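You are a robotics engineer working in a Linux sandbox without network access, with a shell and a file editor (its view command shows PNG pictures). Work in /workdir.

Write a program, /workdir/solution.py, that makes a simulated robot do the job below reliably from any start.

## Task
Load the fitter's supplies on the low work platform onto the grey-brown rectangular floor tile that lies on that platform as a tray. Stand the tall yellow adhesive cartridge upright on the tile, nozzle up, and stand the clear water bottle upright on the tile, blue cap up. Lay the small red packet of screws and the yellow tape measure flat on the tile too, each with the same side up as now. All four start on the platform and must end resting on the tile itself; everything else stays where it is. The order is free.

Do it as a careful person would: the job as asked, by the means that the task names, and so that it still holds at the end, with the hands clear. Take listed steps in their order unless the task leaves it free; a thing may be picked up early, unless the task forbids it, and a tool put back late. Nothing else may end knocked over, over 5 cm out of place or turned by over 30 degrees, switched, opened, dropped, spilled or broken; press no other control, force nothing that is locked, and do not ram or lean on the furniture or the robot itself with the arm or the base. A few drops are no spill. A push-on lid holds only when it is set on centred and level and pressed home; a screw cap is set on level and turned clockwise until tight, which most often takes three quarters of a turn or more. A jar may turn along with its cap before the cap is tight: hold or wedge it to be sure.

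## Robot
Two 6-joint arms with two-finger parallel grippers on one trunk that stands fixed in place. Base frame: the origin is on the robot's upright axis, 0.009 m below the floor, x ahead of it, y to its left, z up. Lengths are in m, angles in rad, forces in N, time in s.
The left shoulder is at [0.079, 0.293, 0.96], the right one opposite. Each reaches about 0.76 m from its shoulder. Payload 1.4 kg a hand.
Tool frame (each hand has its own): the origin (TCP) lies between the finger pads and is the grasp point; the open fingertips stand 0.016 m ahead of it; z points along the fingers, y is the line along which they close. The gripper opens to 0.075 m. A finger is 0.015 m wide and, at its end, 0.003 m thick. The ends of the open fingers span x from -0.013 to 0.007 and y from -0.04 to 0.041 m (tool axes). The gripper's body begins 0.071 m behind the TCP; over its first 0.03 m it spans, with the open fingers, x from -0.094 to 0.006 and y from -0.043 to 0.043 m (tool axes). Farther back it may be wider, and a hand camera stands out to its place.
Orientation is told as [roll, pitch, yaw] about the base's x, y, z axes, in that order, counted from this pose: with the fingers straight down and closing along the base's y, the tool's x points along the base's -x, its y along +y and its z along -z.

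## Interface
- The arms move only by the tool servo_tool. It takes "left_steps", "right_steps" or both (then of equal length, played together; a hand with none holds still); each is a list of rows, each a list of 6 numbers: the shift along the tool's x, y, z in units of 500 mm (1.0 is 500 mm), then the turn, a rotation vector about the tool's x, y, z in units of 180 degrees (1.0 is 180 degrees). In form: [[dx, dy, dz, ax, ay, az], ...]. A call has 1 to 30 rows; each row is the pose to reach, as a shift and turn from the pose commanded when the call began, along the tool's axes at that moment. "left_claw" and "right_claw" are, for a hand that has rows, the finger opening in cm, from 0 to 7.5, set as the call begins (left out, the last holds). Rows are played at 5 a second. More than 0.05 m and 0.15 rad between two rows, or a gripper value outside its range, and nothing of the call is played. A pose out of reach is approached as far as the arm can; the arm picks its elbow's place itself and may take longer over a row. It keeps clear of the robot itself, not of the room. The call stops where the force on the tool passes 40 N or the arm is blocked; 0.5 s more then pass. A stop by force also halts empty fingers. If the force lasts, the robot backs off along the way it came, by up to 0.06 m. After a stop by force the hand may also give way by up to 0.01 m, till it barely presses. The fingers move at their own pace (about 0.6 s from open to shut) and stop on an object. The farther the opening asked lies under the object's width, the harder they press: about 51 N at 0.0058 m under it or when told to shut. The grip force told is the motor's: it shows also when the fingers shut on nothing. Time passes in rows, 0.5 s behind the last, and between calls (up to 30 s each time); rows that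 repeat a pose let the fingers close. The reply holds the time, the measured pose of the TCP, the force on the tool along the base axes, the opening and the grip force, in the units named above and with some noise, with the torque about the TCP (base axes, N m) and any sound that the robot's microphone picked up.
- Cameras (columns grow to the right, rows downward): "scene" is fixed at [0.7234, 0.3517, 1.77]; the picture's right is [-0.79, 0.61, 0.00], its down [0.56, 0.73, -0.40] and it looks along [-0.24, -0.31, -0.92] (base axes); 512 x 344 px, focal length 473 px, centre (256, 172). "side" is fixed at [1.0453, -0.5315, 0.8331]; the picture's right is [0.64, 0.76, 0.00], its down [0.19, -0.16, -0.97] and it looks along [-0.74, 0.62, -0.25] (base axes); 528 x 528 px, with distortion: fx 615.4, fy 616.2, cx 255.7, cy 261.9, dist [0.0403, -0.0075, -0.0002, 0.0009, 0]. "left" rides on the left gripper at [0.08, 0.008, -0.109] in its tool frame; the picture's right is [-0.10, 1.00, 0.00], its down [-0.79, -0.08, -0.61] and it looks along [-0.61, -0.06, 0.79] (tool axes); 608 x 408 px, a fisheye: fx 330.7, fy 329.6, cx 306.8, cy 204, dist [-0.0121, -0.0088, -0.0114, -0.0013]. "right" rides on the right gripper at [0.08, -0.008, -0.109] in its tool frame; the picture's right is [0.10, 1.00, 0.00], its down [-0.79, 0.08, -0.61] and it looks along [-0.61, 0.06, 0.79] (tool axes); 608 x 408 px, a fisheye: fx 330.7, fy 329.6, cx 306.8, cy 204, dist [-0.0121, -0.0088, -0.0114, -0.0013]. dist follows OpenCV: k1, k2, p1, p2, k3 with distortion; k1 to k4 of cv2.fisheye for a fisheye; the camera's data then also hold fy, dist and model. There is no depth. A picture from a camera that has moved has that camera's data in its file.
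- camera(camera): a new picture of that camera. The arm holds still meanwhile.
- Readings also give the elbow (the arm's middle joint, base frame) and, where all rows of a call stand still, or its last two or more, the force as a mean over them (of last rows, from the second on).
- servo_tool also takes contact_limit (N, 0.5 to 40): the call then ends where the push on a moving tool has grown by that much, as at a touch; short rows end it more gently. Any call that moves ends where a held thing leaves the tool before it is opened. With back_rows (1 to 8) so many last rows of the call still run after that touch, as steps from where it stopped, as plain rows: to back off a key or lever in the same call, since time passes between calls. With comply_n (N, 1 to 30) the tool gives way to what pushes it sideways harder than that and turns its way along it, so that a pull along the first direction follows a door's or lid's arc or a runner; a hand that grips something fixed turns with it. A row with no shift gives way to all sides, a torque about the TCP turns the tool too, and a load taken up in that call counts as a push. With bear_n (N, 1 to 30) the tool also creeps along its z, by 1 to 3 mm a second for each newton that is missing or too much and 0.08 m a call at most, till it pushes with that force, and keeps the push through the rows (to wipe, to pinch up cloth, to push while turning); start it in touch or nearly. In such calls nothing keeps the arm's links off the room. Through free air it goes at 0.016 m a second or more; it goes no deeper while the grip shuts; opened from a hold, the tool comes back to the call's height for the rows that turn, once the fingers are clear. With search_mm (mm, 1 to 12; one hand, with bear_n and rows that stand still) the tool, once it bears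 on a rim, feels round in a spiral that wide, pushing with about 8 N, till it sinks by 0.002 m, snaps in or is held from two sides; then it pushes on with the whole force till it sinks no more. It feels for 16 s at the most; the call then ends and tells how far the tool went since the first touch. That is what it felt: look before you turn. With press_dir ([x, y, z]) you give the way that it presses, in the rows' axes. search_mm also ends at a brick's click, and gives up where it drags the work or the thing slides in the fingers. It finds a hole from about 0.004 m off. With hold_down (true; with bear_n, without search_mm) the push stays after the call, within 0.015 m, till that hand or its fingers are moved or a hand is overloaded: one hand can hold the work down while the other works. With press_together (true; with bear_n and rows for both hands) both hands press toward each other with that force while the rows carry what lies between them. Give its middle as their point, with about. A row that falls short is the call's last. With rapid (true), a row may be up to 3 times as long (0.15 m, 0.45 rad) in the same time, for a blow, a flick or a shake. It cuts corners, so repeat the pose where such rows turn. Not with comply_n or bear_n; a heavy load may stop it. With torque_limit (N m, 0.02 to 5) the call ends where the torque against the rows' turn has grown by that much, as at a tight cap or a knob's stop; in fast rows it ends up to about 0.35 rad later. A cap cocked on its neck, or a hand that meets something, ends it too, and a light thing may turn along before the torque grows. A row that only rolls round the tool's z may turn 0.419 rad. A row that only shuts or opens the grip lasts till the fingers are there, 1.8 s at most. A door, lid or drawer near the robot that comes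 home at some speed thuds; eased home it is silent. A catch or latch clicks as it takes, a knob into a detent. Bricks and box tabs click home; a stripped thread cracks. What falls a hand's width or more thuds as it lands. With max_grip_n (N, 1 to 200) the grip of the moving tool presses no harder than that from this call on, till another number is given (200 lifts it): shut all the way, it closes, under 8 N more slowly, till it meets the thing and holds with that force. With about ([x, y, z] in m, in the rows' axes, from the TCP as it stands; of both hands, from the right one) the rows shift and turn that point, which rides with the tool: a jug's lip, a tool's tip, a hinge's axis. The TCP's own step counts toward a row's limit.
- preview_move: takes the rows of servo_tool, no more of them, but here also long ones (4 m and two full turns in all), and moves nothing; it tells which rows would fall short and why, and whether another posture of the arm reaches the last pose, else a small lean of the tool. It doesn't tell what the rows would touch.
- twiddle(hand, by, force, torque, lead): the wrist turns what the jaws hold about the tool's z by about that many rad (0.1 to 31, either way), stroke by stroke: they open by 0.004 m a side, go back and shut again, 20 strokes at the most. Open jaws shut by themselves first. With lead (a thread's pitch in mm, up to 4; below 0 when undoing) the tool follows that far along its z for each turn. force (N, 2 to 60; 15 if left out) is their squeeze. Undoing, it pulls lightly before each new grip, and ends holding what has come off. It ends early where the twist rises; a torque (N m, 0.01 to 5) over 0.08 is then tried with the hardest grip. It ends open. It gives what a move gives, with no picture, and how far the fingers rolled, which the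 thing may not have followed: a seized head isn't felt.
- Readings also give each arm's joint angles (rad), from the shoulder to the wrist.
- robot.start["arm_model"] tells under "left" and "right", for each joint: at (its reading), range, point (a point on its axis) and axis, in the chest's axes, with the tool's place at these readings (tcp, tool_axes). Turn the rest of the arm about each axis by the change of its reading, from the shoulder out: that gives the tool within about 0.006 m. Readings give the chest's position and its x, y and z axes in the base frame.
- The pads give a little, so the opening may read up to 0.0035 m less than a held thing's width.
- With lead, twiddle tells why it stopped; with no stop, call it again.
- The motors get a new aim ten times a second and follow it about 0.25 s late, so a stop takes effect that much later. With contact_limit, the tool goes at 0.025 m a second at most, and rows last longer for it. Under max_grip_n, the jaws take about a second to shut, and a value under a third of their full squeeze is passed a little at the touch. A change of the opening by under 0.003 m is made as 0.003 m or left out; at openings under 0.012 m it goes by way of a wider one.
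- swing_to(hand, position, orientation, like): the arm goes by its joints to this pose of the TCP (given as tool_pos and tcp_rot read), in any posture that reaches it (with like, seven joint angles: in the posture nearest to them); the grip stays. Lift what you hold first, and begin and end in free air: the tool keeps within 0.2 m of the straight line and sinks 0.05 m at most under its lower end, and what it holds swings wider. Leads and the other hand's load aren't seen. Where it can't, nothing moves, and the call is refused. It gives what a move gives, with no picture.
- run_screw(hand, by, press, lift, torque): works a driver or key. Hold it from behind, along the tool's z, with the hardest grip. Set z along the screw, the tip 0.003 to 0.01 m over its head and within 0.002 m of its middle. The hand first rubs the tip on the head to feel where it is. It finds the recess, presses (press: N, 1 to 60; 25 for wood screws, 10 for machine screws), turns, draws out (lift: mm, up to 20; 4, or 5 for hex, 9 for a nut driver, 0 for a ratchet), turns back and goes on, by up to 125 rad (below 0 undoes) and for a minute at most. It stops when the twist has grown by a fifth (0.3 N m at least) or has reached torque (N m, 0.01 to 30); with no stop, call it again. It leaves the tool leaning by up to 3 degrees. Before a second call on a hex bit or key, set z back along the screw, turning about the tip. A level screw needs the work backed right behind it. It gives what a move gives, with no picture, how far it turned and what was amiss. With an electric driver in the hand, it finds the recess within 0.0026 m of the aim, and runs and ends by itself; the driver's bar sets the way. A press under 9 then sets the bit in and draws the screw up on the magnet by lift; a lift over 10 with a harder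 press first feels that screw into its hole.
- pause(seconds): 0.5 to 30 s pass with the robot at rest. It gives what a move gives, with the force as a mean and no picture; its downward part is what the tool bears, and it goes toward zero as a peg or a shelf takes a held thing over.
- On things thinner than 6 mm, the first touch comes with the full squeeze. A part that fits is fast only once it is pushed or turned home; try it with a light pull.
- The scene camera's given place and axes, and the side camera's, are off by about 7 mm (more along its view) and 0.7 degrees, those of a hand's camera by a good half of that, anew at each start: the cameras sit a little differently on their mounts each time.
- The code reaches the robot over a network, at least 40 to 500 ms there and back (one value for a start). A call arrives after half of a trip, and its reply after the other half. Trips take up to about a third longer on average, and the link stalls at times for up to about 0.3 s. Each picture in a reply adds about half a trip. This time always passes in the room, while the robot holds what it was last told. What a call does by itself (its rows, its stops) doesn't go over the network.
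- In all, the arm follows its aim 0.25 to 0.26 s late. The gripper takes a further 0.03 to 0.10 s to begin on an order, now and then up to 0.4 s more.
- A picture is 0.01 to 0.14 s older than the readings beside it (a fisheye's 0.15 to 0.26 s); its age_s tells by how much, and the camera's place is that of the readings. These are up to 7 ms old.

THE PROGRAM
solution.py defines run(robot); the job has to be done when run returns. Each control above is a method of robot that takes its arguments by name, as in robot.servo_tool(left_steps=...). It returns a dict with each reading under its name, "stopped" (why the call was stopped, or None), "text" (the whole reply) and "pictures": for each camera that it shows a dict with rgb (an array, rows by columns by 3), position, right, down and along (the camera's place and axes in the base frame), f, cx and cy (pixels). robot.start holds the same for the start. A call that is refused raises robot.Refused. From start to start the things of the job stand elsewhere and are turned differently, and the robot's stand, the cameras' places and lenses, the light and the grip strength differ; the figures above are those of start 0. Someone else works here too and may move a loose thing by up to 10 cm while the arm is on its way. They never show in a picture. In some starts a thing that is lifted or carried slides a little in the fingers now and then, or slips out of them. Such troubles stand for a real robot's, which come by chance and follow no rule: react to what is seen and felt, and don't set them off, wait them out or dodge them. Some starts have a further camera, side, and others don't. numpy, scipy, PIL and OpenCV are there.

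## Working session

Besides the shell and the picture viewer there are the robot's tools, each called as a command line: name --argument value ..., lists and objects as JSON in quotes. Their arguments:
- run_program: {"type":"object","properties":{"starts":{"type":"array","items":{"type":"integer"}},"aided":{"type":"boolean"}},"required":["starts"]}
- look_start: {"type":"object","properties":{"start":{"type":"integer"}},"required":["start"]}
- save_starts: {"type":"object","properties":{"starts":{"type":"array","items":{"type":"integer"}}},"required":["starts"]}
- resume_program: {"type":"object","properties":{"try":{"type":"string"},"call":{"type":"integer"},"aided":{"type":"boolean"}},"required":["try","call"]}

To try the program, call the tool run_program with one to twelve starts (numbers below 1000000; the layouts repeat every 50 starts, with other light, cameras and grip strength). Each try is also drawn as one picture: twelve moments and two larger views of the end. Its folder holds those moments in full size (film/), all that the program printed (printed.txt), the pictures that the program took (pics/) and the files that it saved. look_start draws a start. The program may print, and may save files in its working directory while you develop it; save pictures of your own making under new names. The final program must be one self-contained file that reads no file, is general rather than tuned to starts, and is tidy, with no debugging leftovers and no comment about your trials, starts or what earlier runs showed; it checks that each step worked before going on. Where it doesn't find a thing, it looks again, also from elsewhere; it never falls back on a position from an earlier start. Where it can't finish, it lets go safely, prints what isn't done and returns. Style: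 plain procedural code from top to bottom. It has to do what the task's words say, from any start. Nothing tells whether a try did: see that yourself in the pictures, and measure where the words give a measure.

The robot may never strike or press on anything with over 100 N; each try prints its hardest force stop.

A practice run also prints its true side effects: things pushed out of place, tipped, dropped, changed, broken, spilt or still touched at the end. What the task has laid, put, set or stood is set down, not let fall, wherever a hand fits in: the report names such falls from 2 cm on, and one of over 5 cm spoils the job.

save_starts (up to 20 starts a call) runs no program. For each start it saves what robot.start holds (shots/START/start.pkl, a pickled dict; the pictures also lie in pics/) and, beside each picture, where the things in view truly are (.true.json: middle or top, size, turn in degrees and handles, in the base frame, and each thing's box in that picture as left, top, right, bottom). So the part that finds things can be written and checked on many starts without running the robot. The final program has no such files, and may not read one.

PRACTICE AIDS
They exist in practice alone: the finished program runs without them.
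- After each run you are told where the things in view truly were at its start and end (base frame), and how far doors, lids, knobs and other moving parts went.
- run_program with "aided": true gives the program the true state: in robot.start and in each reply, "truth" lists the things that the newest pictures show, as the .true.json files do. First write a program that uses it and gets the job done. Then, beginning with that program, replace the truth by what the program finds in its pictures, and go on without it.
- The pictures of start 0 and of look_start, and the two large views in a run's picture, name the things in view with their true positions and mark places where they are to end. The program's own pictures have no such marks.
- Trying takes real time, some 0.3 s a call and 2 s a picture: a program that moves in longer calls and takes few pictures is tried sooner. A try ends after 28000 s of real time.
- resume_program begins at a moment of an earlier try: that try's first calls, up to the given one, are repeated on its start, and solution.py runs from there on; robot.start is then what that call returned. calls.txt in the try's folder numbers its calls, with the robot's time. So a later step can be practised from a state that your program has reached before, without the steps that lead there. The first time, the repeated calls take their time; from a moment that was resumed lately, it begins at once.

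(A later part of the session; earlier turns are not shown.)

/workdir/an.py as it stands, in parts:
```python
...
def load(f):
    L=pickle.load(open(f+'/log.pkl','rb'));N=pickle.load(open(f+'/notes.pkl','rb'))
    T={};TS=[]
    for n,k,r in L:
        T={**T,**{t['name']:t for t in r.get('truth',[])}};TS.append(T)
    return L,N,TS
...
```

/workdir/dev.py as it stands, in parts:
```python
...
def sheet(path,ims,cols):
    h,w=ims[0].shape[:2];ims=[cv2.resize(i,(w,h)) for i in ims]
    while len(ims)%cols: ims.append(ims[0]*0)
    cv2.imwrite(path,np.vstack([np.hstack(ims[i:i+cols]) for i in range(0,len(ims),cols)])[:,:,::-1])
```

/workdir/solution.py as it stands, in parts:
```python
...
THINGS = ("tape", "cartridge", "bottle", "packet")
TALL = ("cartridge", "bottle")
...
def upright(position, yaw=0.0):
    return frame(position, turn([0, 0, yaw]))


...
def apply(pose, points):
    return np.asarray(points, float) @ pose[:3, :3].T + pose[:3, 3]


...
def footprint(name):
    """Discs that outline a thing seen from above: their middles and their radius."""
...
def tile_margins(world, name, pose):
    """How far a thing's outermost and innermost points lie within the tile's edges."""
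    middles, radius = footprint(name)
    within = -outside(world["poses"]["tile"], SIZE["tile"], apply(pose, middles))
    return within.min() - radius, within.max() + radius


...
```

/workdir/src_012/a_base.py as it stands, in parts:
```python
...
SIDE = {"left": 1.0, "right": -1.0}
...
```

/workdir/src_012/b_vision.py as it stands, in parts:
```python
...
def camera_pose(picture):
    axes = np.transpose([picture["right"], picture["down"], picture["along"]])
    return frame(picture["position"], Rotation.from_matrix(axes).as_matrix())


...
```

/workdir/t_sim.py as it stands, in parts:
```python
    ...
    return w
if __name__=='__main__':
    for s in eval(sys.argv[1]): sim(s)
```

run_program --starts '[20,21,22,23,24,25,26,27,28,29,30,31]'

```text
start 20: the program ran to its end; ended at 464 s after 248 calls; force stops 0; side effects: none; picture: runs/012_start20/film.png
truly, at the start (base frame, m): grab adhesive cartridge middle [0.459, 0.011, 0.625], turned -74.0 degrees; old floor tile middle [0.612, -0.075, 0.514], turned -84.0 degrees; water bottle middle [0.437, 0.09, 0.62], turned -73.0 degrees; long screws packet middle [0.533, 0.147, 0.523], turned -167.0 degrees; tape measure middle [0.441, -0.155, 0.528], turned 19.0 degrees; tape hook middle [0.466, -0.178, 0.528], slid to -0.0 (shut 0.0, open 0.055); wall plug middle [0.454, 0.249, 0.515], turned -82.0 degrees; open bag of wall plugs middle [0.484, 0.27, 0.531], turned 4.0 degrees; wall plug middle [0.463, 0.25, 0.515], turned -85.0 degrees; wall plug middle [0.472, 0.251, 0.515], turned -87.0 degrees; wall plug middle [0.481, 0.252, 0.515], turned -85.0 degrees; wall plug middle [0.45, 0.283, 0.515], turned -87.0 degrees; wall plug middle [0.49, 0.253, 0.515], turned -82.0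 degrees; wall plug middle [0.459, 0.284, 0.515], turned -86.0 degrees; wall plug middle [0.499, 0.254, 0.515], turned -82.0 degrees; wall plug middle [0.469, 0.285, 0.515], turned -83.0 degrees
truly, at the end (base frame, m): grab adhesive cartridge middle [0.646, -0.001, 0.633], turned -145.0 degrees; old floor tile middle [0.612, -0.075, 0.514], turned -84.0 degrees; water bottle middle [0.601, -0.158, 0.628], turned -104.0 degrees; long screws packet middle [0.572, 0.015, 0.531], turned -94.0 degrees; tape measure middle [0.591, -0.074, 0.536], turned 8.0 degrees; wall plug middle [0.45, 0.283, 0.515], turned -87.0 degrees
truly, parts that move: tape hook slides from 0 (shut) to 55 (open) mm: -0 at the start, -0 to -0 on the way, -0 at the end; hop-up right leg lock slides from 0 (shut) to 7 (open) mm: -0 at the start, -0 to -0 on the way, -0 at the end; impact driver chuck turns from 0 (shut) to 360 (open) degrees: -0 at the start, -0 to -0 on the way, -0 at the end; impact driver direction switch turns from 0 (shut) to 50 (open) degrees: 0 at the start, 0 to 0 on the way, 0 at the end; impact driver trigger slides from 0 (shut) to 7 (open) mm: -0 at the start, -0 to -0 on the way, -0 at the end; hop-up right leg frame turns from 0 (shut) to 95 (open) degrees: 0 at the start, 0 to 0 on the way, -0 at the end
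All four things are on the tile.

start 21: the program ran to its end; ended at 457 s after 263 calls; force stops 0; side effects: none; picture: runs/012_start21/film.png
truly, at the start (base frame, m): grab adhesive cartridge middle [0.381, -0.019, 0.608], turned 101.0 degrees; old floor tile middle [0.554, -0.155, 0.497], turned -90.0 degrees; water bottle middle [0.39, 0.082, 0.603], turned 70.0 degrees; long screws packet middle [0.486, 0.124, 0.506], turned 99.0 degrees; tape measure middle [0.38, -0.152, 0.511], turned 154.0 degrees; tape hook middle [0.379, -0.119, 0.511], slid to -0.0 (shut 0.0, open 0.055); hop-up right leg lock middle [0.439, -0.343, 0.445], slid to -0.0 (shut 0.0, open 0.007); impact driver chuck middle [0.536, 0.057, 0.521], turned to -0.0 degrees (shut 0.0, open 360.0); open bag of wall plugs middle [0.442, 0.236, 0.514], turned -3.0 degrees; wall plug middle [0.409, 0.22, 0.498], turned -88.0 degrees; wall plug middle [0.418, 0.22, 0.498], turned -92.0 degrees; wall plug middle [0.428, 0.22, 0.498], turned -94.0 degrees; wall plug middle [0.437, 0.219, 0.498], turned -92.0 degrees; wall plug middle [0.446, 0.219, 0.498], turned -88.0 degrees; wall plug middle [0.455, 0.219, 0.498], turned -88.0 degrees; wall plug middle [0.464, 0.219, 0.498], turned -92.0 degrees
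truly, at the end (base frame, m): grab adhesive cartridge middle [0.514, -0.059, 0.616], turned 88.0 degrees; old floor tile middle [0.554, -0.155, 0.497], turned -90.0 degrees; water bottle middle [0.573, -0.155, 0.611], turned 37.0 degrees; long screws packet middle [0.528, -0.249, 0.514], turned 90.0 degrees; tape measure middle [0.588, -0.067, 0.519], turned 97.0 degrees
truly, parts that move: tape hook slides from 0 (shut) to 55 (open) mm: -0 at the start, -0 to -0 on the way, -0 at the end; hop-up right leg lock slides from 0 (shut) to 7 (open) mm: -0 at the start, -0 to -0 on the way, -0 at the end; impact driver chuck turns from 0 (shut) to 360 (open) degrees: -0 at the start, -0 to -0 on the way, -0 at the end; impact driver trigger slides from 0 (shut) to 7 (open) mm: -0 at the start, -0 to -0 on the way, -0 at the end; impact driver direction switch turns from 0 (shut) to 50 (open) degrees: 0 at the start, 0 to 0 on the way, 0 at the end; hop-up right leg frame turns from 0 (shut) to 95 (open) degrees: -0 at the start, -0 to -0 on the way, -0 at the end
All four things are on the tile.

start 22: the program ran to its end; ended at 422 s after 222 calls; force stops 0; side effects: none; picture: runs/012_start22/film.png
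truly, at the start (base frame, m): grab adhesive cartridge middle [0.429, -0.015, 0.622], turned 156.0 degrees; old floor tile middle [0.602, -0.113, 0.511], turned 83.0 degrees; water bottle middle [0.394, 0.156, 0.617], turned 91.0 degrees; long screws packet middle [0.505, 0.118, 0.52], turned -69.0 degrees; tape measure middle [0.428, -0.108, 0.525], turned 75.0 degrees; open bag of wall plugs middle [0.463, 0.265, 0.528], turned 3.0 degrees; wall plug middle [0.432, 0.245, 0.512], turned -83.0 degrees; wall plug middle [0.441, 0.246, 0.512], turned -86.0 degrees; wall plug middle [0.45, 0.247, 0.512], turned -88.0 degrees; wall plug middle [0.46, 0.248, 0.512], turned -86.0 degrees; wall plug middle [0.469, 0.248, 0.512], turned -83.0 degrees; wall plug middle [0.478, 0.249, 0.512], turned -83.0 degrees; wall plug middle [0.429, 0.279, 0.512], turned -88.0 degrees; wall plug middle [0.487, 0.25, 0.512], turned -87.0 degrees; wall plug middle [0.438, 0.28, 0.512], turned -88.0 degrees; wall plug middle [0.448, 0.281, 0.512], turned -84.0 degrees
truly, at the end (base frame, m): grab adhesive cartridge middle [0.648, -0.072, 0.63], turned 140.0 degrees; old floor tile middle [0.602, -0.113, 0.511], turned 83.0 degrees; water bottle middle [0.575, -0.026, 0.625], turned 66.0 degrees; long screws packet middle [0.618, -0.21, 0.528], turned -97.0 degrees; tape measure middle [0.588, -0.116, 0.533], turned 26.0 degrees; wall plug middle [0.429, 0.279, 0.512], turned -88.0 degrees; wall plug middle [0.438, 0.28, 0.512], turned -88.0 degrees
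truly, parts that move: tape hook slides from 0 (shut) to 55 (open) mm: -0 at the start, -0 to -0 on the way, -0 at the end; hop-up right leg lock slides from 0 (shut) to 7 (open) mm: -0 at the start, -0 to -0 on the way, -0 at the end; impact driver chuck turns from 0 (shut) to 360 (open) degrees: -0 at the start, -0 to -0 on the way, -0 at the end; impact driver direction switch turns from 0 (shut) to 50 (open) degrees: 0 at the start, 0 to 0 on the way, 0 at the end; impact driver trigger slides from 0 (shut) to 7 (open) mm: -0 at the start, -0 to -0 on the way, -0 at the end; hop-up right leg frame turns from 0 (shut) to 95 (open) degrees: -0 at the start, -0 to -0 on the way, -0 at the end
All four things are on the tile.

start 23: the program ran to its end; ended at 497 s after 306 calls; force stops 0; side effects: none; picture: runs/012_start23/film.png
truly, at the start (base frame, m): grab adhesive cartridge middle [0.403, 0.068, 0.624], turned 106.0 degrees; old floor tile middle [0.561, -0.165, 0.515], turned 89.0 degrees; water bottle middle [0.389, 0.163, 0.619], turned -106.0 degrees; long screws packet middle [0.473, 0.16, 0.522], turned -166.0 degrees; tape measure middle [0.367, -0.038, 0.527], turned -58.0 degrees; tape hook middle [0.35, -0.067, 0.527], slid to -0.0 (shut 0.0, open 0.055); impact driver chuck middle [0.549, 0.135, 0.537], turned to -0.0 degrees (shut 0.0, open 360.0); wall plug middle [0.417, 0.292, 0.515], turned -86.0 degrees; wall plug middle [0.426, 0.293, 0.515], turned -89.0 degrees; wall plug middle [0.435, 0.293, 0.515], turned -92.0 degrees; open bag of wall plugs middle [0.449, 0.31, 0.53], turned -1.0 degrees; wall plug middle [0.445, 0.293, 0.515], turned -89.0 degrees; wall plug middle [0.454, 0.293, 0.515], turned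 -86.0 degrees; hop-up platform middle [0.497, 0.065, 0.448], turned -95.0 degrees; wall plug middle [0.463, 0.294, 0.515], turned -86.0 degrees; wall plug middle [0.472, 0.294, 0.515], turned -90.0 degrees
truly, at the end (base frame, m): grab adhesive cartridge middle [0.521, -0.245, 0.636], turned 65.0 degrees; old floor tile middle [0.561, -0.165, 0.515], turned 89.0 degrees; water bottle middle [0.581, -0.163, 0.629], turned -169.0 degrees; long screws packet middle [0.536, -0.069, 0.531], turned -91.0 degrees; tape measure middle [0.592, -0.25, 0.539], turned -91.0 degrees; wall plug middle [0.416, 0.326, 0.515], turned -91.0 degrees; wall plug middle [0.425, 0.327, 0.515], turned -91.0 degrees; wall plug middle [0.434, 0.327, 0.515], turned -87.0 degrees; open bag of wall plugs middle [0.449, 0.31, 0.53], turned -1.0 degrees; wall plug middle [0.444, 0.327, 0.515], turned -86.0 degrees; wall plug middle [0.453, 0.327, 0.515], turned -88.0 degrees; wall plug middle [0.462, 0.328, 0.515], turned -91.0 degrees; wall plug middle [0.417, 0.292, 0.515], turned -86.0 degrees; wall plug middle [0.426, 0.293, 0.515], turned -89.0 degrees; wall plug middle [0.471, 0.328, 0.515], turned -91.0 degrees; wall plug middle [0.435, 0.293, 0.515], turned -92.0 degrees
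truly, parts that move: tape hook slides from 0 (shut) to 55 (open) mm: -0 at the start, -0 to -0 on the way, -0 at the end; impact driver chuck turns from 0 (shut) to 360 (open) degrees: -0 at the start, -0 to -0 on the way, -0 at the end; hop-up right leg lock slides from 0 (shut) to 7 (open) mm: -0 at the start, -0 to -0 on the way, -0 at the end; impact driver trigger slides from 0 (shut) to 7 (open) mm: -0 at the start, -0 to -0 on the way, -0 at the end; impact driver direction switch turns from 0 (shut) to 50 (open) degrees: 0 at the start, 0 to 0 on the way, 0 at the end; hop-up right leg frame turns from 0 (shut) to 95 (open) degrees: -0 at the start, -0 to -0 on the way, -0 at the end
All four things are on the tile.

start 24: the program ran to its end; ended at 513 s after 305 calls; force stops 0; side effects: none; picture: runs/012_start24/film.png
truly, at the start (base frame, m): grab adhesive cartridge middle [0.453, 0.032, 0.607], turned -56.0 degrees; old floor tile middle [0.642, -0.077, 0.496], turned -91.0 degrees; water bottle middle [0.456, 0.122, 0.602], turned -136.0 degrees; long screws packet middle [0.554, 0.162, 0.505], turned 95.0 degrees; tape measure middle [0.46, -0.189, 0.51], turned 40.0 degrees; wall plug middle [0.48, 0.273, 0.497], turned -86.0 degrees; wall plug middle [0.489, 0.273, 0.497], turned -90.0 degrees; wall plug middle [0.499, 0.273, 0.497], turned -92.0 degrees; open bag of wall plugs middle [0.512, 0.29, 0.513], turned -1.0 degrees; wall plug middle [0.508, 0.273, 0.497], turned -90.0 degrees; wall plug middle [0.517, 0.273, 0.497], turned -86.0 degrees; wall plug middle [0.48, 0.307, 0.497], turned -92.0 degrees; wall plug middle [0.489, 0.307, 0.497], turned -91.0 degrees; wall plug middle [0.526, 0.274, 0.497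], turned -87.0 degrees; wall plug middle [0.498, 0.307, 0.497], turned -88.0 degrees; wall plug middle [0.535, 0.274, 0.497], turned -90.0 degrees
truly, at the end (base frame, m): grab adhesive cartridge middle [0.685, -0.049, 0.615], turned -90.0 degrees; old floor tile middle [0.642, -0.077, 0.496], turned -91.0 degrees; water bottle middle [0.613, 0.008, 0.61], turned -140.0 degrees; long screws packet middle [0.627, -0.177, 0.513], turned 89.0 degrees; tape measure middle [0.611, -0.101, 0.518], turned 3.0 degrees
truly, parts that move: tape hook slides from 0 (shut) to 55 (open) mm: -0 at the start, -0 to -0 on the way, -0 at the end; hop-up right leg lock slides from 0 (shut) to 7 (open) mm: -0 at the start, -0 to -0 on the way, -0 at the end; impact driver chuck turns from 0 (shut) to 360 (open) degrees: -0 at the start, -0 to -0 on the way, -0 at the end; impact driver direction switch turns from 0 (shut) to 50 (open) degrees: 0 at the start, 0 to 0 on the way, 0 at the end; impact driver trigger slides from 0 (shut) to 7 (open) mm: -0 at the start, -0 to -0 on the way, -0 at the end; hop-up right leg frame turns from 0 (shut) to 95 (open) degrees: 0 at the start, 0 to 0 on the way, -0 at the end
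All four things are on the tile.

start 25: the program ran to its end; ended at 499 s after 256 calls; force stops 0; side effects: none; picture: runs/012_start25/film.png
truly, at the start (base frame, m): grab adhesive cartridge middle [0.377, 0.074, 0.624], turned -103.0 degrees; old floor tile middle [0.558, -0.03, 0.513], turned -88.0 degrees; water bottle middle [0.365, 0.166, 0.619], turned -100.0 degrees; long screws packet middle [0.46, 0.17, 0.522], turned -20.0 degrees; tape measure middle [0.42, -0.085, 0.527], turned -173.0 degrees; tape hook middle [0.401, -0.058, 0.527], slid to -0.0 (shut 0.0, open 0.055); wall plug middle [0.399, 0.308, 0.514], turned -83.0 degrees; open bag of wall plugs middle [0.43, 0.328, 0.53], turned 2.0 degrees; wall plug middle [0.408, 0.309, 0.514], turned -87.0 degrees; wall plug middle [0.417, 0.31, 0.514], turned -89.0 degrees; wall plug middle [0.426, 0.31, 0.514], turned -87.0 degrees; wall plug middle [0.436, 0.311, 0.514], turned -83.0 degrees; wall plug middle [0.396, 0.342, 0.514], turned -88.0 degrees; wall plug middle [0.406, 0.343, 0.514], turned -88.0 degrees; wall plug middle [0.445, 0.312, 0.514], turned -83.0 degrees; wall plug middle [0.415, 0.344, 0.514], turned -85.0 degrees
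truly, at the end (base frame, m): grab adhesive cartridge middle [0.525, -0.114, 0.632], turned 180.0 degrees; old floor tile middle [0.558, -0.03, 0.513], turned -88.0 degrees; water bottle middle [0.578, -0.031, 0.627], turned -129.0 degrees; long screws packet middle [0.527, 0.063, 0.53], turned -88.0 degrees; tape measure middle [0.594, -0.113, 0.535], turned -177.0 degrees; wall plug middle [0.396, 0.342, 0.514], turned -88.0 degrees; wall plug middle [0.406, 0.343, 0.514], turned -88.0 degrees; wall plug middle [0.415, 0.344, 0.514], turned -85.0 degrees; open bag of wall plugs middle [0.43, 0.328, 0.53], turned 2.0 degrees; wall plug middle [0.424, 0.344, 0.514], turned -83.0 degrees; wall plug middle [0.433, 0.345, 0.514], turned -85.0 degrees; wall plug middle [0.442, 0.346, 0.514], turned -89.0 degrees; wall plug middle [0.399, 0.308, 0.514], turned -83.0 degrees; wall plug middle [0.451, 0.346, 0.514], turned -88.0 degrees; wall plug middle [0.408, 0.309, 0.514], turned -87.0 degrees; wall plug middle [0.461, 0.347, 0.514], turned -84.0 degrees
truly, parts that move: tape hook slides from 0 (shut) to 55 (open) mm: -0 at the start, -0 to -0 on the way, -0 at the end; hop-up right leg lock slides from 0 (shut) to 7 (open) mm: -0 at the start, -0 to -0 on the way, -0 at the end; impact driver chuck turns from 0 (shut) to 360 (open) degrees: -0 at the start, -0 to -0 on the way, -0 at the end; impact driver trigger slides from 0 (shut) to 7 (open) mm: -0 at the start, -0 to -0 on the way, -0 at the end; impact driver direction switch turns from 0 (shut) to 50 (open) degrees: 0 at the start, 0 to 0 on the way, 0 at the end; hop-up right leg frame turns from 0 (shut) to 95 (open) degrees: 0 at the start, 0 to 0 on the way, -0 at the end
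All four things are on the tile.

start 26: the program ran to its end; ended at 503 s after 268 calls; force stops 0; side effects: none; picture: runs/012_start26/film.png
truly, at the start (base frame, m): grab adhesive cartridge middle [0.399, -0.129, 0.623], turned 117.0 degrees; old floor tile middle [0.599, -0.187, 0.512], turned 82.0 degrees; water bottle middle [0.486, 0.097, 0.618], turned 58.0 degrees; long screws packet middle [0.581, 0.073, 0.521], turned -95.0 degrees; tape measure middle [0.394, -0.226, 0.526], turned 110.0 degrees; tape hook middle [0.416, -0.201, 0.526], slid to -0.0 (shut 0.0, open 0.055); hop-up right leg lock middle [0.488, -0.363, 0.46], slid to -0.0 (shut 0.0, open 0.007); wall plug middle [0.502, 0.2, 0.513], turned -93.0 degrees; wall plug middle [0.511, 0.199, 0.513], turned -96.0 degrees; open bag of wall plugs middle [0.536, 0.214, 0.529], turned -7.0 degrees; wall plug middle [0.521, 0.198, 0.513], turned -98.0 degrees; wall plug middle [0.53, 0.197, 0.513], turned -96.0 degrees; wall plug middle [0.539, 0.197, 0.513], turned -93.0 degrees; wall plug middle [0.505, 0.234, 0.513], turned -98.0 degrees; wall plug middle [0.515, 0.233, 0.513], turned -98.0 degrees; wall plug middle [0.548, 0.196, 0.513], turned -93.0 degrees
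truly, at the end (base frame, m): grab adhesive cartridge middle [0.563, -0.173, 0.631], turned 89.0 degrees; old floor tile middle [0.599, -0.187, 0.512], turned 82.0 degrees; water bottle middle [0.633, -0.114, 0.626], turned 34.0 degrees; long screws packet middle [0.608, -0.277, 0.529], turned -91.0 degrees; tape measure middle [0.634, -0.195, 0.534], turned 83.0 degrees
truly, parts that move: tape hook slides from 0 (shut) to 55 (open) mm: -0 at the start, -0 to -0 on the way, -0 at the end; hop-up right leg lock slides from 0 (shut) to 7 (open) mm: -0 at the start, -0 to -0 on the way, -0 at the end; impact driver chuck turns from 0 (shut) to 360 (open) degrees: -0 at the start, -0 to -0 on the way, -0 at the end; impact driver trigger slides from 0 (shut) to 7 (open) mm: -0 at the start, -0 to -0 on the way, -0 at the end; impact driver direction switch turns from 0 (shut) to 50 (open) degrees: 0 at the start, 0 to 0 on the way, 0 at the end; hop-up right leg frame turns from 0 (shut) to 95 (open) degrees: 0 at the start, 0 to 0 on the way, -0 at the end
All four things are on the tile.

start 27: the program ran to its end; ended at 520 s after 291 calls; force stops 0; side effects: none; picture: runs/012_start27/film.png
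truly, at the start (base frame, m): grab adhesive cartridge middle [0.442, 0.078, 0.623], turned -157.0 degrees; old floor tile middle [0.603, -0.118, 0.512], turned 90.0 degrees; water bottle middle [0.423, 0.161, 0.618], turned -71.0 degrees; long screws packet middle [0.518, 0.171, 0.521], turned 32.0 degrees; tape measure middle [0.404, -0.047, 0.526], turned -158.0 degrees; tape hook middle [0.378, -0.026, 0.526], slid to -0.0 (shut 0.0, open 0.055); wall plug middle [0.445, 0.271, 0.513], turned -88.0 degrees; open bag of wall plugs middle [0.467, 0.29, 0.529], turned 1.0 degrees; wall plug middle [0.454, 0.272, 0.513], turned -90.0 degrees; wall plug middle [0.463, 0.272, 0.513], turned -88.0 degrees; wall plug middle [0.472, 0.273, 0.513], turned -84.0 degrees; wall plug middle [0.434, 0.305, 0.513], turned -89.0 degrees; wall plug middle [0.481, 0.273, 0.513], turned -85.0 degrees; wall plug middle [0.443, 0.305, 0.513], turned -89.0 degrees; wall plug middle [0.452, 0.306, 0.513], turned -86.0 degrees; wall plug middle [0.491, 0.274, 0.513], turned -88.0 degrees
truly, at the end (base frame, m): grab adhesive cartridge middle [0.642, -0.081, 0.631], turned 150.0 degrees; old floor tile middle [0.603, -0.118, 0.512], turned 90.0 degrees; water bottle middle [0.571, -0.034, 0.626], turned -95.0 degrees; long screws packet middle [0.573, -0.218, 0.529], turned 91.0 degrees; tape measure middle [0.608, -0.146, 0.534], turned 168.0 degrees; wall plug middle [0.434, 0.305, 0.513], turned -89.0 degrees; wall plug middle [0.443, 0.305, 0.513], turned -89.0 degrees; wall plug middle [0.452, 0.306, 0.513], turned -86.0 degrees; wall plug middle [0.461, 0.306, 0.513], turned -84.0 degrees
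truly, parts that move: tape hook slides from 0 (shut) to 55 (open) mm: -0 at the start, -0 to -0 on the way, -0 at the end; hop-up right leg lock slides from 0 (shut) to 7 (open) mm: -0 at the start, -0 to -0 on the way, -0 at the end; impact driver chuck turns from 0 (shut) to 360 (open) degrees: -0 at the start, -0 to -0 on the way, -0 at the end; impact driver direction switch turns from 0 (shut) to 50 (open) degrees: 0 at the start, 0 to 0 on the way, 0 at the end; impact driver trigger slides from 0 (shut) to 7 (open) mm: -0 at the start, -0 to -0 on the way, -0 at the end; hop-up right leg frame turns from 0 (shut) to 95 (open) degrees: -0 at the start, -0 to -0 on the way, -0 at the end
All four things are on the tile.

start 28: the program ran to its end; ended at 384 s after 236 calls; force stops 0; side effects: none; picture: runs/012_start28/film.png
truly, at the start (base frame, m): grab adhesive cartridge middle [0.347, 0.048, 0.607], turned -174.0 degrees; old floor tile middle [0.556, -0.086, 0.498], turned -87.0 degrees; water bottle middle [0.362, 0.198, 0.602], turned 120.0 degrees; long screws packet middle [0.467, 0.196, 0.505], turned -86.0 degrees; tape measure middle [0.36, -0.109, 0.51], turned -59.0 degrees; hop-up right leg lock middle [0.446, -0.25, 0.444], slid to -0.0 (shut 0.0, open 0.007); impact driver chuck middle [0.509, 0.157, 0.52], turned to -0.0 degrees (shut 0.0, open 360.0); hop-up platform middle [0.46, 0.085, 0.431], turned -92.0 degrees; open bag of wall plugs middle [0.4, 0.327, 0.513], turned 2.0 degrees; wall plug middle [0.369, 0.308, 0.497], turned -83.0 degrees; wall plug middle [0.378, 0.309, 0.497], turned -87.0 degrees; wall plug middle [0.387, 0.309, 0.497], turned -89.0 degrees; wall plug middle [0.396, 0.31, 0.497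], turned -87.0 degrees; wall plug middle [0.405, 0.311, 0.497], turned -83.0 degrees; wall plug middle [0.415, 0.311, 0.497], turned -84.0 degrees; impact driver trigger middle [0.552, 0.207, 0.523], slid to -0.0 (shut 0.0, open 0.007)
truly, at the end (base frame, m): grab adhesive cartridge middle [0.524, -0.174, 0.618], turned 135.0 degrees; old floor tile middle [0.557, -0.086, 0.498], turned -87.0 degrees; water bottle middle [0.575, -0.089, 0.612], turned 83.0 degrees; long screws packet middle [0.53, 0.006, 0.514], turned -87.0 degrees; tape measure middle [0.595, -0.17, 0.521], turned -175.0 degrees; wall plug middle [0.366, 0.342, 0.497], turned -88.0 degrees; wall plug middle [0.375, 0.343, 0.497], turned -88.0 degrees; open bag of wall plugs middle [0.4, 0.327, 0.513], turned 2.0 degrees; wall plug middle [0.385, 0.343, 0.497], turned -85.0 degrees; wall plug middle [0.394, 0.344, 0.497], turned -83.0 degrees; wall plug middle [0.403, 0.345, 0.497], turned -85.0 degrees; wall plug middle [0.412, 0.345, 0.497], turned -89.0 degrees; wall plug middle [0.421, 0.346, 0.497], turned -88.0 degrees; wall plug middle [0.431, 0.347, 0.497], turned -84.0 degrees; wall plug middle [0.369, 0.308, 0.497], turned -83.0 degrees; wall plug middle [0.378, 0.309, 0.497], turned -87.0 degrees
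truly, parts that move: hop-up right leg lock slides from 0 (shut) to 7 (open) mm: -0 at the start, -0 to -0 on the way, -0 at the end; impact driver chuck turns from 0 (shut) to 360 (open) degrees: -0 at the start, -0 to -0 on the way, -0 at the end; impact driver trigger slides from 0 (shut) to 7 (open) mm: -0 at the start, -0 to -0 on the way, -0 at the end; tape hook slides from 0 (shut) to 55 (open) mm: -0 at the start, -0 to -0 on the way, -0 at the end; impact driver direction switch turns from 0 (shut) to 50 (open) degrees: 0 at the start, 0 to 0 on the way, 0 at the end; hop-up right leg frame turns from 0 (shut) to 95 (open) degrees: -0 at the start, -0 to -0 on the way, -0 at the end
All four things are on the tile.

start 29: the program ran to its end; ended at 545 s after 309 calls; force stops 0; side effects: none; picture: runs/012_start29/film.png
truly, at the start (base frame, m): grab adhesive cartridge middle [0.456, 0.019, 0.61], turned 177.0 degrees; old floor tile middle [0.598, -0.12, 0.499], turned -84.0 degrees; water bottle middle [0.422, 0.104, 0.605], turned -173.0 degrees; long screws packet middle [0.529, 0.12, 0.508], turned 154.0 degrees; tape measure middle [0.449, -0.137, 0.513], turned -42.0 degrees; tape hook middle [0.441, -0.17, 0.513], slid to -0.0 (shut 0.0, open 0.055); wall plug middle [0.437, 0.228, 0.5], turned -84.0 degrees; open bag of wall plugs middle [0.468, 0.247, 0.516], turned 2.0 degrees; wall plug middle [0.446, 0.229, 0.5], turned -87.0 degrees; wall plug middle [0.456, 0.229, 0.5], turned -89.0 degrees; impact driver chuck middle [0.576, 0.076, 0.523], turned to 0.0 degrees (shut 0.0, open 360.0); wall plug middle [0.465, 0.23, 0.5], turned -87.0 degrees; wall plug middle [0.474, 0.23, 0.5], turned -84.0 degrees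; wall plug middle [0.483, 0.231, 0.5], turned -84.0 degrees; wall plug middle [0.435, 0.262, 0.5], turned -89.0 degrees; wall plug middle [0.492, 0.231, 0.5], turned -88.0 degrees
truly, at the end (base frame, m): grab adhesive cartridge middle [0.61, -0.069, 0.618], turned 133.0 degrees; old floor tile middle [0.598, -0.12, 0.499], turned -84.0 degrees; water bottle middle [0.55, -0.031, 0.613], turned 122.0 degrees; long screws packet middle [0.62, -0.215, 0.516], turned 96.0 degrees; tape measure middle [0.574, -0.14, 0.521], turned -84.0 degrees
truly, parts that move: tape hook slides from 0 (shut) to 55 (open) mm: -0 at the start, -0 to -0 on the way, -0 at the end; impact driver chuck turns from 0 (shut) to 360 (open) degrees: 0 at the start, 0 to 0 on the way, 0 at the end; hop-up right leg lock slides from 0 (shut) to 7 (open) mm: -0 at the start, -0 to -0 on the way, -0 at the end; impact driver direction switch turns from 0 (shut) to 50 (open) degrees: 0 at the start, 0 to 0 on the way, 0 at the end; impact driver trigger slides from 0 (shut) to 7 (open) mm: -0 at the start, -0 to -0 on the way, -0 at the end; hop-up right leg frame turns from 0 (shut) to 95 (open) degrees: -0 at the start, -0 to -0 on the way, -0 at the end
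All four things are on the tile.

start 30: the program ran to its end; ended at 414 s after 232 calls; force stops 0; side effects: none; picture: runs/012_start30/film.png
truly, at the start (base frame, m): grab adhesive cartridge middle [0.387, 0.114, 0.607], turned 157.0 degrees; old floor tile middle [0.546, -0.019, 0.496], turned -85.0 degrees; water bottle middle [0.4, 0.211, 0.602], turned 156.0 degrees; long screws packet middle [0.496, 0.206, 0.505], turned -84.0 degrees; tape measure middle [0.376, 0.017, 0.51], turned 45.0 degrees; tape hook middle [0.408, 0.007, 0.51], slid to -0.0 (shut 0.0, open 0.055); open bag of wall plugs middle [0.424, 0.335, 0.513], turned 4.0 degrees; impact driver chuck middle [0.539, 0.168, 0.519], turned to -0.0 degrees (shut 0.0, open 360.0); wall plug middle [0.403, 0.316, 0.497], turned -85.0 degrees; wall plug middle [0.394, 0.315, 0.497], turned -81.0 degrees; wall plug middle [0.412, 0.317, 0.497], turned -87.0 degrees; wall plug middle [0.421, 0.318, 0.497], turned -85.0 degrees; wall plug middle [0.431, 0.319, 0.497], turned -81.0 degrees; wall plug middle [0.44, 0.32, 0.497], turned -82.0 degrees; wall plug middle [0.449, 0.321, 0.497], turned -85.0 degrees; wall plug middle [0.458, 0.322, 0.497], turned -87.0 degrees
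truly, at the end (base frame, m): grab adhesive cartridge middle [0.518, -0.116, 0.615], turned 127.0 degrees; old floor tile middle [0.546, -0.019, 0.496], turned -85.0 degrees; water bottle middle [0.563, -0.023, 0.61], turned 137.0 degrees; long screws packet middle [0.513, 0.069, 0.513], turned -86.0 degrees; tape measure middle [0.587, -0.104, 0.518], turned 8.0 degrees; wall plug middle [0.39, 0.349, 0.497], turned -86.0 degrees; wall plug middle [0.4, 0.35, 0.497], turned -86.0 degrees; wall plug middle [0.409, 0.351, 0.497], turned -83.0 degrees; open bag of wall plugs middle [0.424, 0.335, 0.513], turned 4.0 degrees; wall plug middle [0.418, 0.352, 0.497], turned -81.0 degrees; wall plug middle [0.427, 0.352, 0.497], turned -83.0 degrees; wall plug middle [0.436, 0.353, 0.497], turned -87.0 degrees; wall plug middle [0.445, 0.354, 0.497], turned -86.0 degrees; wall plug middle [0.394, 0.315, 0.497], turned -81.0 degrees; wall plug middle [0.403, 0.316, 0.497], turned -85.0 degrees; wall plug middle [0.454, 0.355, 0.497], turned -82.0 degrees
truly, parts that move: tape hook slides from 0 (shut) to 55 (open) mm: -0 at the start, -0 to -0 on the way, -0 at the end; impact driver chuck turns from 0 (shut) to 360 (open) degrees: -0 at the start, -0 to -0 on the way, -0 at the end; impact driver trigger slides from 0 (shut) to 7 (open) mm: -0 at the start, -0 to -0 on the way, -0 at the end; hop-up right leg lock slides from 0 (shut) to 7 (open) mm: -0 at the start, -0 to -0 on the way, -0 at the end; impact driver direction switch turns from 0 (shut) to 50 (open) degrees: 0 at the start, 0 to 0 on the way, 0 at the end; hop-up right leg frame turns from 0 (shut) to 95 (open) degrees: -0 at the start, -0 to -0 on the way, -0 at the end
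All four things are on the tile.

start 31: the program ran to its end; ended at 385 s after 225 calls; force stops 0; side effects: none; picture: runs/012_start31/film.png
truly, at the start (base frame, m): grab adhesive cartridge middle [0.379, 0.121, 0.611], turned 133.0 degrees; old floor tile middle [0.536, -0.024, 0.5], turned 96.0 degrees; water bottle middle [0.379, 0.216, 0.606], turned -102.0 degrees; long screws packet middle [0.465, 0.225, 0.509], turned -168.0 degrees; tape measure middle [0.343, -0.126, 0.514], turned -67.0 degrees; impact driver chuck middle [0.505, 0.162, 0.524], turned to -0.0 degrees (shut 0.0, open 360.0); open bag of wall plugs middle [0.394, 0.332, 0.517], turned 3.0 degrees; wall plug middle [0.363, 0.312, 0.501], turned -83.0 degrees; wall plug middle [0.373, 0.313, 0.501], turned -86.0 degrees; wall plug middle [0.382, 0.313, 0.501], turned -88.0 degrees; tape hook middle [0.323, -0.152, 0.514], slid to -0.0 (shut 0.0, open 0.055); wall plug middle [0.391, 0.314, 0.501], turned -86.0 degrees; wall plug middle [0.4, 0.315, 0.501], turned -83.0 degrees; wall plug middle [0.409, 0.316, 0.501], turned -83.0 degrees; wall plug middle [0.418, 0.316, 0.501], turned -86.0 degrees; wall plug middle [0.428, 0.317, 0.501], turned -88.0 degrees
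truly, at the end (base frame, m): grab adhesive cartridge middle [0.508, -0.11, 0.619], turned 103.0 degrees; old floor tile middle [0.536, -0.024, 0.5], turned 96.0 degrees; water bottle middle [0.556, -0.015, 0.614], turned -93.0 degrees; long screws packet middle [0.498, 0.07, 0.517], turned -86.0 degrees; tape measure middle [0.58, -0.101, 0.522], turned -83.0 degrees; wall plug middle [0.361, 0.346, 0.501], turned -88.0 degrees; wall plug middle [0.37, 0.347, 0.501], turned -88.0 degrees; open bag of wall plugs middle [0.394, 0.332, 0.517], turned 3.0 degrees; wall plug middle [0.379, 0.347, 0.501], turned -84.0 degrees; wall plug middle [0.388, 0.348, 0.501], turned -82.0 degrees; wall plug middle [0.397, 0.349, 0.501], turned -85.0 degrees; wall plug middle [0.406, 0.35, 0.501], turned -88.0 degrees; wall plug middle [0.416, 0.35, 0.501], turned -87.0 degrees; wall plug middle [0.425, 0.351, 0.501], turned -84.0 degrees; wall plug middle [0.363, 0.312, 0.501], turned -83.0 degrees; wall plug middle [0.373, 0.313, 0.501], turned -86.0 degrees
truly, parts that move: impact driver chuck turns from 0 (shut) to 360 (open) degrees: -0 at the start, -0 to -0 on the way, -0 at the end; tape hook slides from 0 (shut) to 55 (open) mm: -0 at the start, -0 to -0 on the way, -0 at the end; impact driver trigger slides from 0 (shut) to 7 (open) mm: -0 at the start, -0 to -0 on the way, -0 at the end; hop-up right leg lock slides from 0 (shut) to 7 (open) mm: -0 at the start, -0 to -0 on the way, -0 at the end; impact driver direction switch turns from 0 (shut) to 50 (open) degrees: 0 at the start, 0 to 0 on the way, 0 at the end; hop-up right leg frame turns from 0 (shut) to 95 (open) degrees: 0 at the start, 0 to 0 on the way, -0 at the end
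All four things are on the tile.
```

```bash
cd /workdir && md5sum solution.py && ls runs/012_start20/film runs/012_start20/pics | head -24 && cat > chk.py <<'E'
from dev import *
# start: tile(x,y,yaw), cartridge, bottle, packet(x,y,yaw), tape(x,y,yaw) as reported at the end
E_={20:((.612,-.075,-84),(.646,-.001),(.601,-.158),(.572,.015,-94),(.591,-.074,8)),
21:((.554,-.155,-90),(.514,-.059),(.573,-.155),(.528,-.249,90),(.588,-.067,97)),
22:((.602,-.113,83),(.648,-.072),(.575,-.026),(.618,-.21,-97),(.588,-.116,26)),
23:((.561,-.165,89),(.521,-.245),(.581,-.163),(.536,-.069,-91),(.592,-.25,-91)),
24:((.642,-.077,-91),(.685,-.049),(.613,.008),(.627,-.177,89),(.611,-.101,3)),
25:((.558,-.03,-88),(.525,-.114),(.578,-.031),(.527,.063,-88),(.594,-.113,-177)),
26:((.599,-.187,82),(.563,-.173),(.633,-.114),(.608,-.277,-91),(.634,-.195,83)),
27:((.603,-.118,90),(.642,-.081),(.571,-.034),(.573,-.218,91),(.608,-.146,168)),
28:((.557,-.086,-87),(.524,-.174),(.575,-.089),(.53,.006,-87),(.595,-.17,-175)),
29:((.598,-.12,-84),(.61,-.069),(.55,-.031),(.62,-.215,96),(.574,-.14,-84)),
30:((.546,-.019,-85),(.518,-.116),(.563,-.023),(.513,.069,-86),(.587,-.104,8)),
31:((.536,-.024,96),(.508,-.11),(.556,-.015),(.498,.07,-86),(.58,-.101,-83))}
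def check(E_):
    for s,e in E_.items():
        P={n:upright([*v[:2],0],0 if n in TALL else np.radians(v[2]+(90 if n!='tape' else 0))) for n,v in zip(('tile','cartridge','bottle','packet','tape'),e)}
        w={'poses':P};g=min(np.linalg.norm(apply(P[a],footprint(a)[0])[:,None]-apply(P[b],footprint(b)[0]),axis=-1).min()-footprint(a)[1]-footprint(b)[1] for a,b in itertools.combinations(THINGS,2))
        print(s,'inside the edge (mm):',{n:round(1000*tile_margins(w,n,P[n])[0]) for n in THINGS},'least gap',round(1000*g))
if __name__=='__main__':
    check(E_)
    ims=[]
    for s in E_:
        im=cv2.imread(sorted(glob.glob('runs/012_start%d/pics/*scene.png'%s))[-1]);cv2.putText(im,str(s),(5,28),0,1,(0,0,255),2);ims.append(im[...,::-1])
    sheet('v/p.png',ims,3)
E
python chk.py
```

```text
b8dd5fafc5c899851388f0abf6098c6c  solution.py
runs/012_start20/film:
00_0s.png
01_34s.png
02_68s.png
03_100s.png
04_127s.png
05_165s.png
06_196s.png
07_258s.png
08_307s.png
09_380s.png
10_425s.png
11_464s.png

runs/012_start20/pics:
000_left.json
000_left.png
000_right.json
000_right.png
000_scene.json
000_scene.png
000_side.json
000_side.png
007_scene.json
20 inside the edge (mm): {'tape': 15, 'cartridge': 10, 'bottle': 18, 'packet': 4} least gap 14
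21 inside the edge (mm): {'tape': -1, 'cartridge': 11, 'bottle': 25, 'packet': 11} least gap 14
22 inside the edge (mm): {'tape': 11, 'cartridge': 11, 'bottle': 7, 'packet': 10} least gap 15
23 inside the edge (mm): {'tape': 4, 'cartridge': 13, 'bottle': 24, 'packet': 9} least gap 13
24 inside the edge (mm): {'tape': 4, 'cartridge': 9, 'bottle': 14, 'packet': 5} least gap 15
25 inside the edge (mm): {'tape': 3, 'cartridge': 16, 'bottle': 24, 'packet': 10} least gap 12
26 inside the edge (mm): {'tape': 0, 'cartridge': 14, 'bottle': 20, 'packet': 13} least gap 15
27 inside the edge (mm): {'tape': 26, 'cartridge': 12, 'bottle': 12, 'packet': 4} least gap 11
28 inside the edge (mm): {'tape': 2, 'cartridge': 14, 'bottle': 26, 'packet': 12} least gap 14
29 inside the edge (mm): {'tape': 11, 'cartridge': 34, 'bottle': 5, 'packet': 8} least gap 7
30 inside the edge (mm): {'tape': 2, 'cartridge': 12, 'bottle': 27, 'packet': 12} least gap 13
31 inside the edge (mm): {'tape': 1, 'cartridge': 15, 'bottle': 23, 'packet': 6} least gap 16
```

View /workdir/v/p.png

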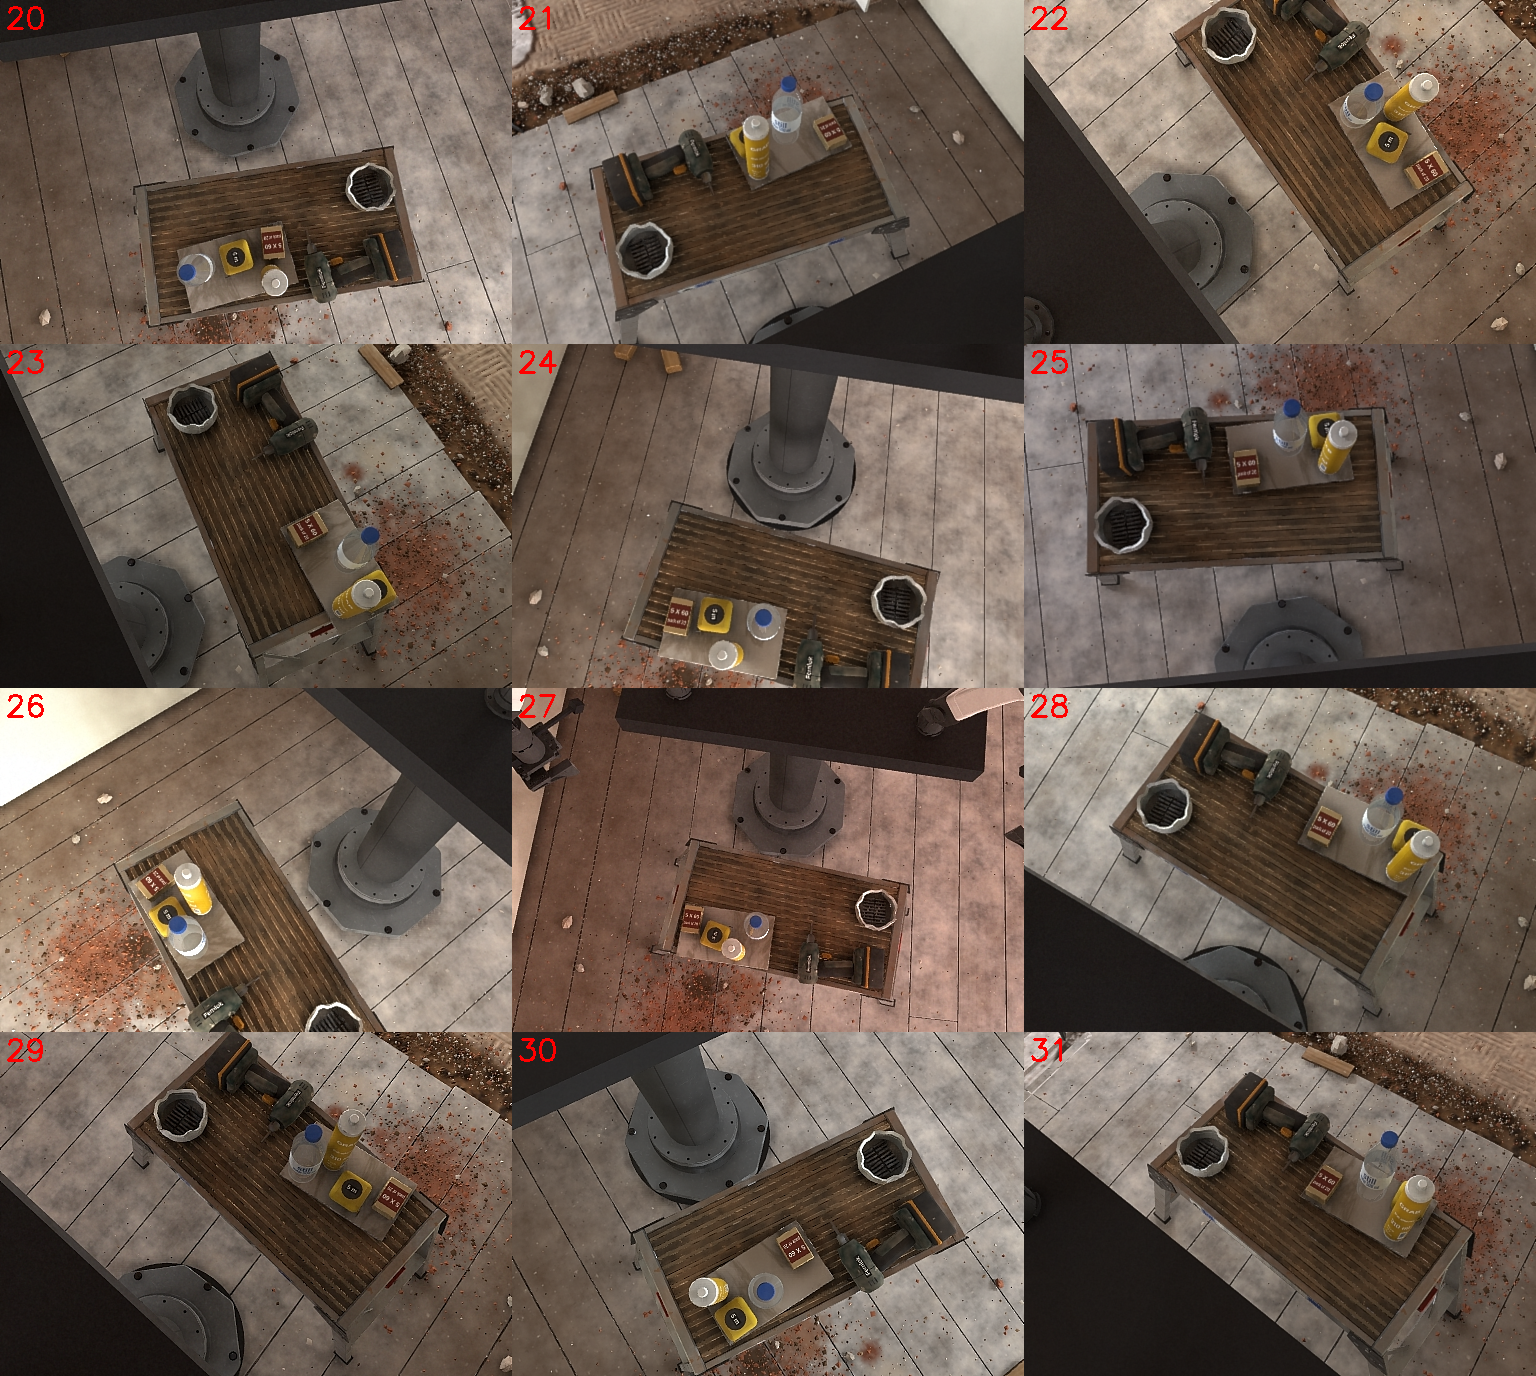

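```bash
cd /workdir && cat runs/012_start20/pics/000_right.json | head -c 600; echo; grep -hv -E "^[0-9]+ [0-9.]+ s (servo_tool|camera)$" runs/012_*/calls.txt | head; cat > seq.py <<'E'
from dev import *
import json,os
for f in sorted(glob.glob('runs/'+sys.argv[1])):
    o=''
    for j in sorted(glob.glob(f+'/pics/*.json')):
        i,c=os.path.basename(j)[:-5].split('_',1);i=int(i)
        if i<23 or c not in('scene','left','right'): continue
        if c=='scene': o+=' S';continue
        P=camera_pose(json.load(open(j)));s=SIDE[c]
        M=camera_pose({'position':[.08,.008*s,-.109],'right':[-.1*s,1,0],'down':[-.79,-.08*s,-.61],'along':[-.61,-.06*s,.79]})
        T=P@np.linalg.inv(M);o+=' %s%.0f'%(c[0],100*(T[2,3]-.5)) if T[2,3]<.8 else ' ^%d\n  '%i
    print(f[5:],'\n  ',o)
E
python seq.py '012*'
```

```text
{"position": [0.3407, -0.2098, 0.9789], "right": [-0.0967, 0.9953, 0.0053], "down": [0.7826, 0.0727, 0.6183], "along": [0.615, 0.064, -0.7859], "f": 330.7, "cx": 306.8, "cy": 204.0, "fy": 329.6, "dist": [-0.0121, -0.0088, -0.0114, -0.0013], "model": "fisheye", "age_s": 0.215}
012_start20 
    ^25
   S r15 r8 r4 r7 r8 r7 S r7 r5 ^81
   S S r29 r23 ^103
   S S r28 r22 r19 r21 r23 r23 r23 S r23 r21 ^161
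   S S ^169
   r27 r24 r26 r27 r27 r27 S r27 r25 ^213
   S S l14 l8 ^229
   S S l15 l8 l4 l7 l8 l7 S l7 l5 ^279
   S
012_start21 
    ^23
   ^26
   S r13 r6 r2 r4 r5 r5 S r5 r3 ^79
   S S r27 r21 r17 r20 r20 r20 S r20 r18 ^131
   S S r28 r25 r22 r25 r25 r25 r24 r24 S r24 r23 ^184
   S S l12 l5 l2 l4 l4 l4 S l4 l1 ^235
   S S r13 r6 r2 r5 r5 r5 r5 r5 S r5 r2 ^291
   S
012_start22 
    ^24
   ^26
   S r14 r7 r3 r6 r6 r6 r6 S r6 r4 ^87
   S S r27 r21 r18 r20 r21 r20 S r20 r19 ^140
   S S r29 r25 r22 r25 r25 r26 r25 S r25 r23 ^195
   S S r14 r7 r3 r6 r6 r6 r6 r5 S r5 r3 ^252
   S
012_start23 
    ^25
   S r15 r8 r4 r6 r7 r7 r6 S r6 r5 ^79
   S S r28 r23 r19 r22 r22 r22 r22 r22 S r22 r20 ^136
   S S r30 r26 r24 r26 ^171
   S S r30 r27 r23 r26 r26 r27 r26 S r26 r24 ^228
   S S l14 l7 l3 l6 l6 l6 l7 l6 S l6 l3 ^282
   S S r15 r8 r4 r6 r7 r6 r6 S r6 r4 ^336
   S
012_start24 
    ^23
   ^26
   S r13 r6 r2 r5 r5 r5 S r5 r3 ^82
   S S r27 r21 r17 r20 r21 r20 r19 r20 S r20 r18 ^142
   S S l28 l25 l22 l25 l25 l25 l25 S l25 l23 ^199
   S S l13 l6 l2 l5 l5 l5 l4 l5 l5 S l5 l2 ^258
   S S r13 r6 ^274
   S S r13 r6 r2 r5 r5 r5 r5 r5 S r5 r3 ^335
   S
012_start25 
    ^23
   ^25
   S r14 r7 r4 r6 r7 r6 S r6 r4 ^83
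   S S r28 r22 r19 ^121
   S S r28 r22 r18 r21 r21 r21 r22 r21 S r21 r19 ^179
   S S r30 r26 r23 r26 r26 r26 r26 S r26 r23 ^233
   S S l14 l7 l3 l6 l6 l6 l6 l5 S l5 l3 ^289
   S
012_start26 
    ^25
   S r14 r8 r4 r6 r7 r7 r6 S r6 r5 ^80
   S S r28 r22 r19 r21 r22 r22 S r22 r20 ^133
   S S r29 r26 r23 r25 r26 r26 r26 r27 r26 S r26 r24 ^192
   S S l15 l8 l4 l7 l7 l6 S l6 l4 ^243
   S S r14 r7 r3 r6 r6 r6 r7 r6 S r6 r4 ^300
   S
012_start27 
    ^25
   S r15 r7 ^42
   S S r15 r8 r4 r6 r6 r7 r7 r6 S r7 r5 ^100
   S S r28 r23 r19 r21 r21 r23 r22 S r22 r20 ^154
   S S r30 r26 r23 r26 r26 r26 r27 r26 S r26 r24 ^212
   S S l14 l7 l3 l5 l6 l6 l6 S l6 l3 ^266
   S S r15 r8 r4 r6 r6 r6 r7 r6 S r6 r4 ^319
   S
012_start28 
    ^23
   ^26
   S r13 r6 ^43
   S S r13 r6 r2 r4 r4 r5 r5 r5 S r5 r3 ^105
   S S r26 r20 r17 r20 r20 r20 r20 r20 S r20 r18 ^162
   S S r28 r25 r22 r24 r24 r24 r25 r24 S r24 r22 ^215
   S S l12 l6 l2 l5 l5 l5 l5 S l5 l3 ^265
   S
012_start29 
    ^25
   S r13 r6 r2 r4 r5 r5 S r5 r3 ^77
   S S r26 r20 r17 r19 r19 r20 r22 r22 r23 r24 r24 r23 S r23 r22 ^139
   S S l29 l26 l23 ^173
   S S r28 r24 r21 r24 r24 r25 r24 S r24 r22 ^230
   S S l14 l7 l3 l6 l6 S l6 l3 ^282
   S S r13 r6 r2 r5 r4 r4 r5 r5 S r5 r3 ^339
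   S
012_start30 
    ^24
   ^27
   S r13 r7 r3 r5 r5 r5 r6 r5 r5 S r5 r3 ^91
   S S r27 r21 r18 r20 r20 r20 r21 r20 S r20 r18 ^148
   S S l28 l24 l22 l25 l25 l25 l25 l25 S l25 l23 ^202
   S S l13 l6 l2 l5 l5 l5 l5 l5 S l5 l3 ^261
   S
012_start31 
    ^23
   ^26
   S r13 r6 r2 r5 r5 r6 r5 S r5 r3 ^88
   S S r27 r21 r18 r20 r20 r20 r21 r20 S r20 r18 ^146
   S S l28 l24 l22 l24 l25 l25 l25 S l25 l23 ^200
   S S l13 l6 l2 l5 l5 l5 l5 S l5 l3 ^255
   S
```

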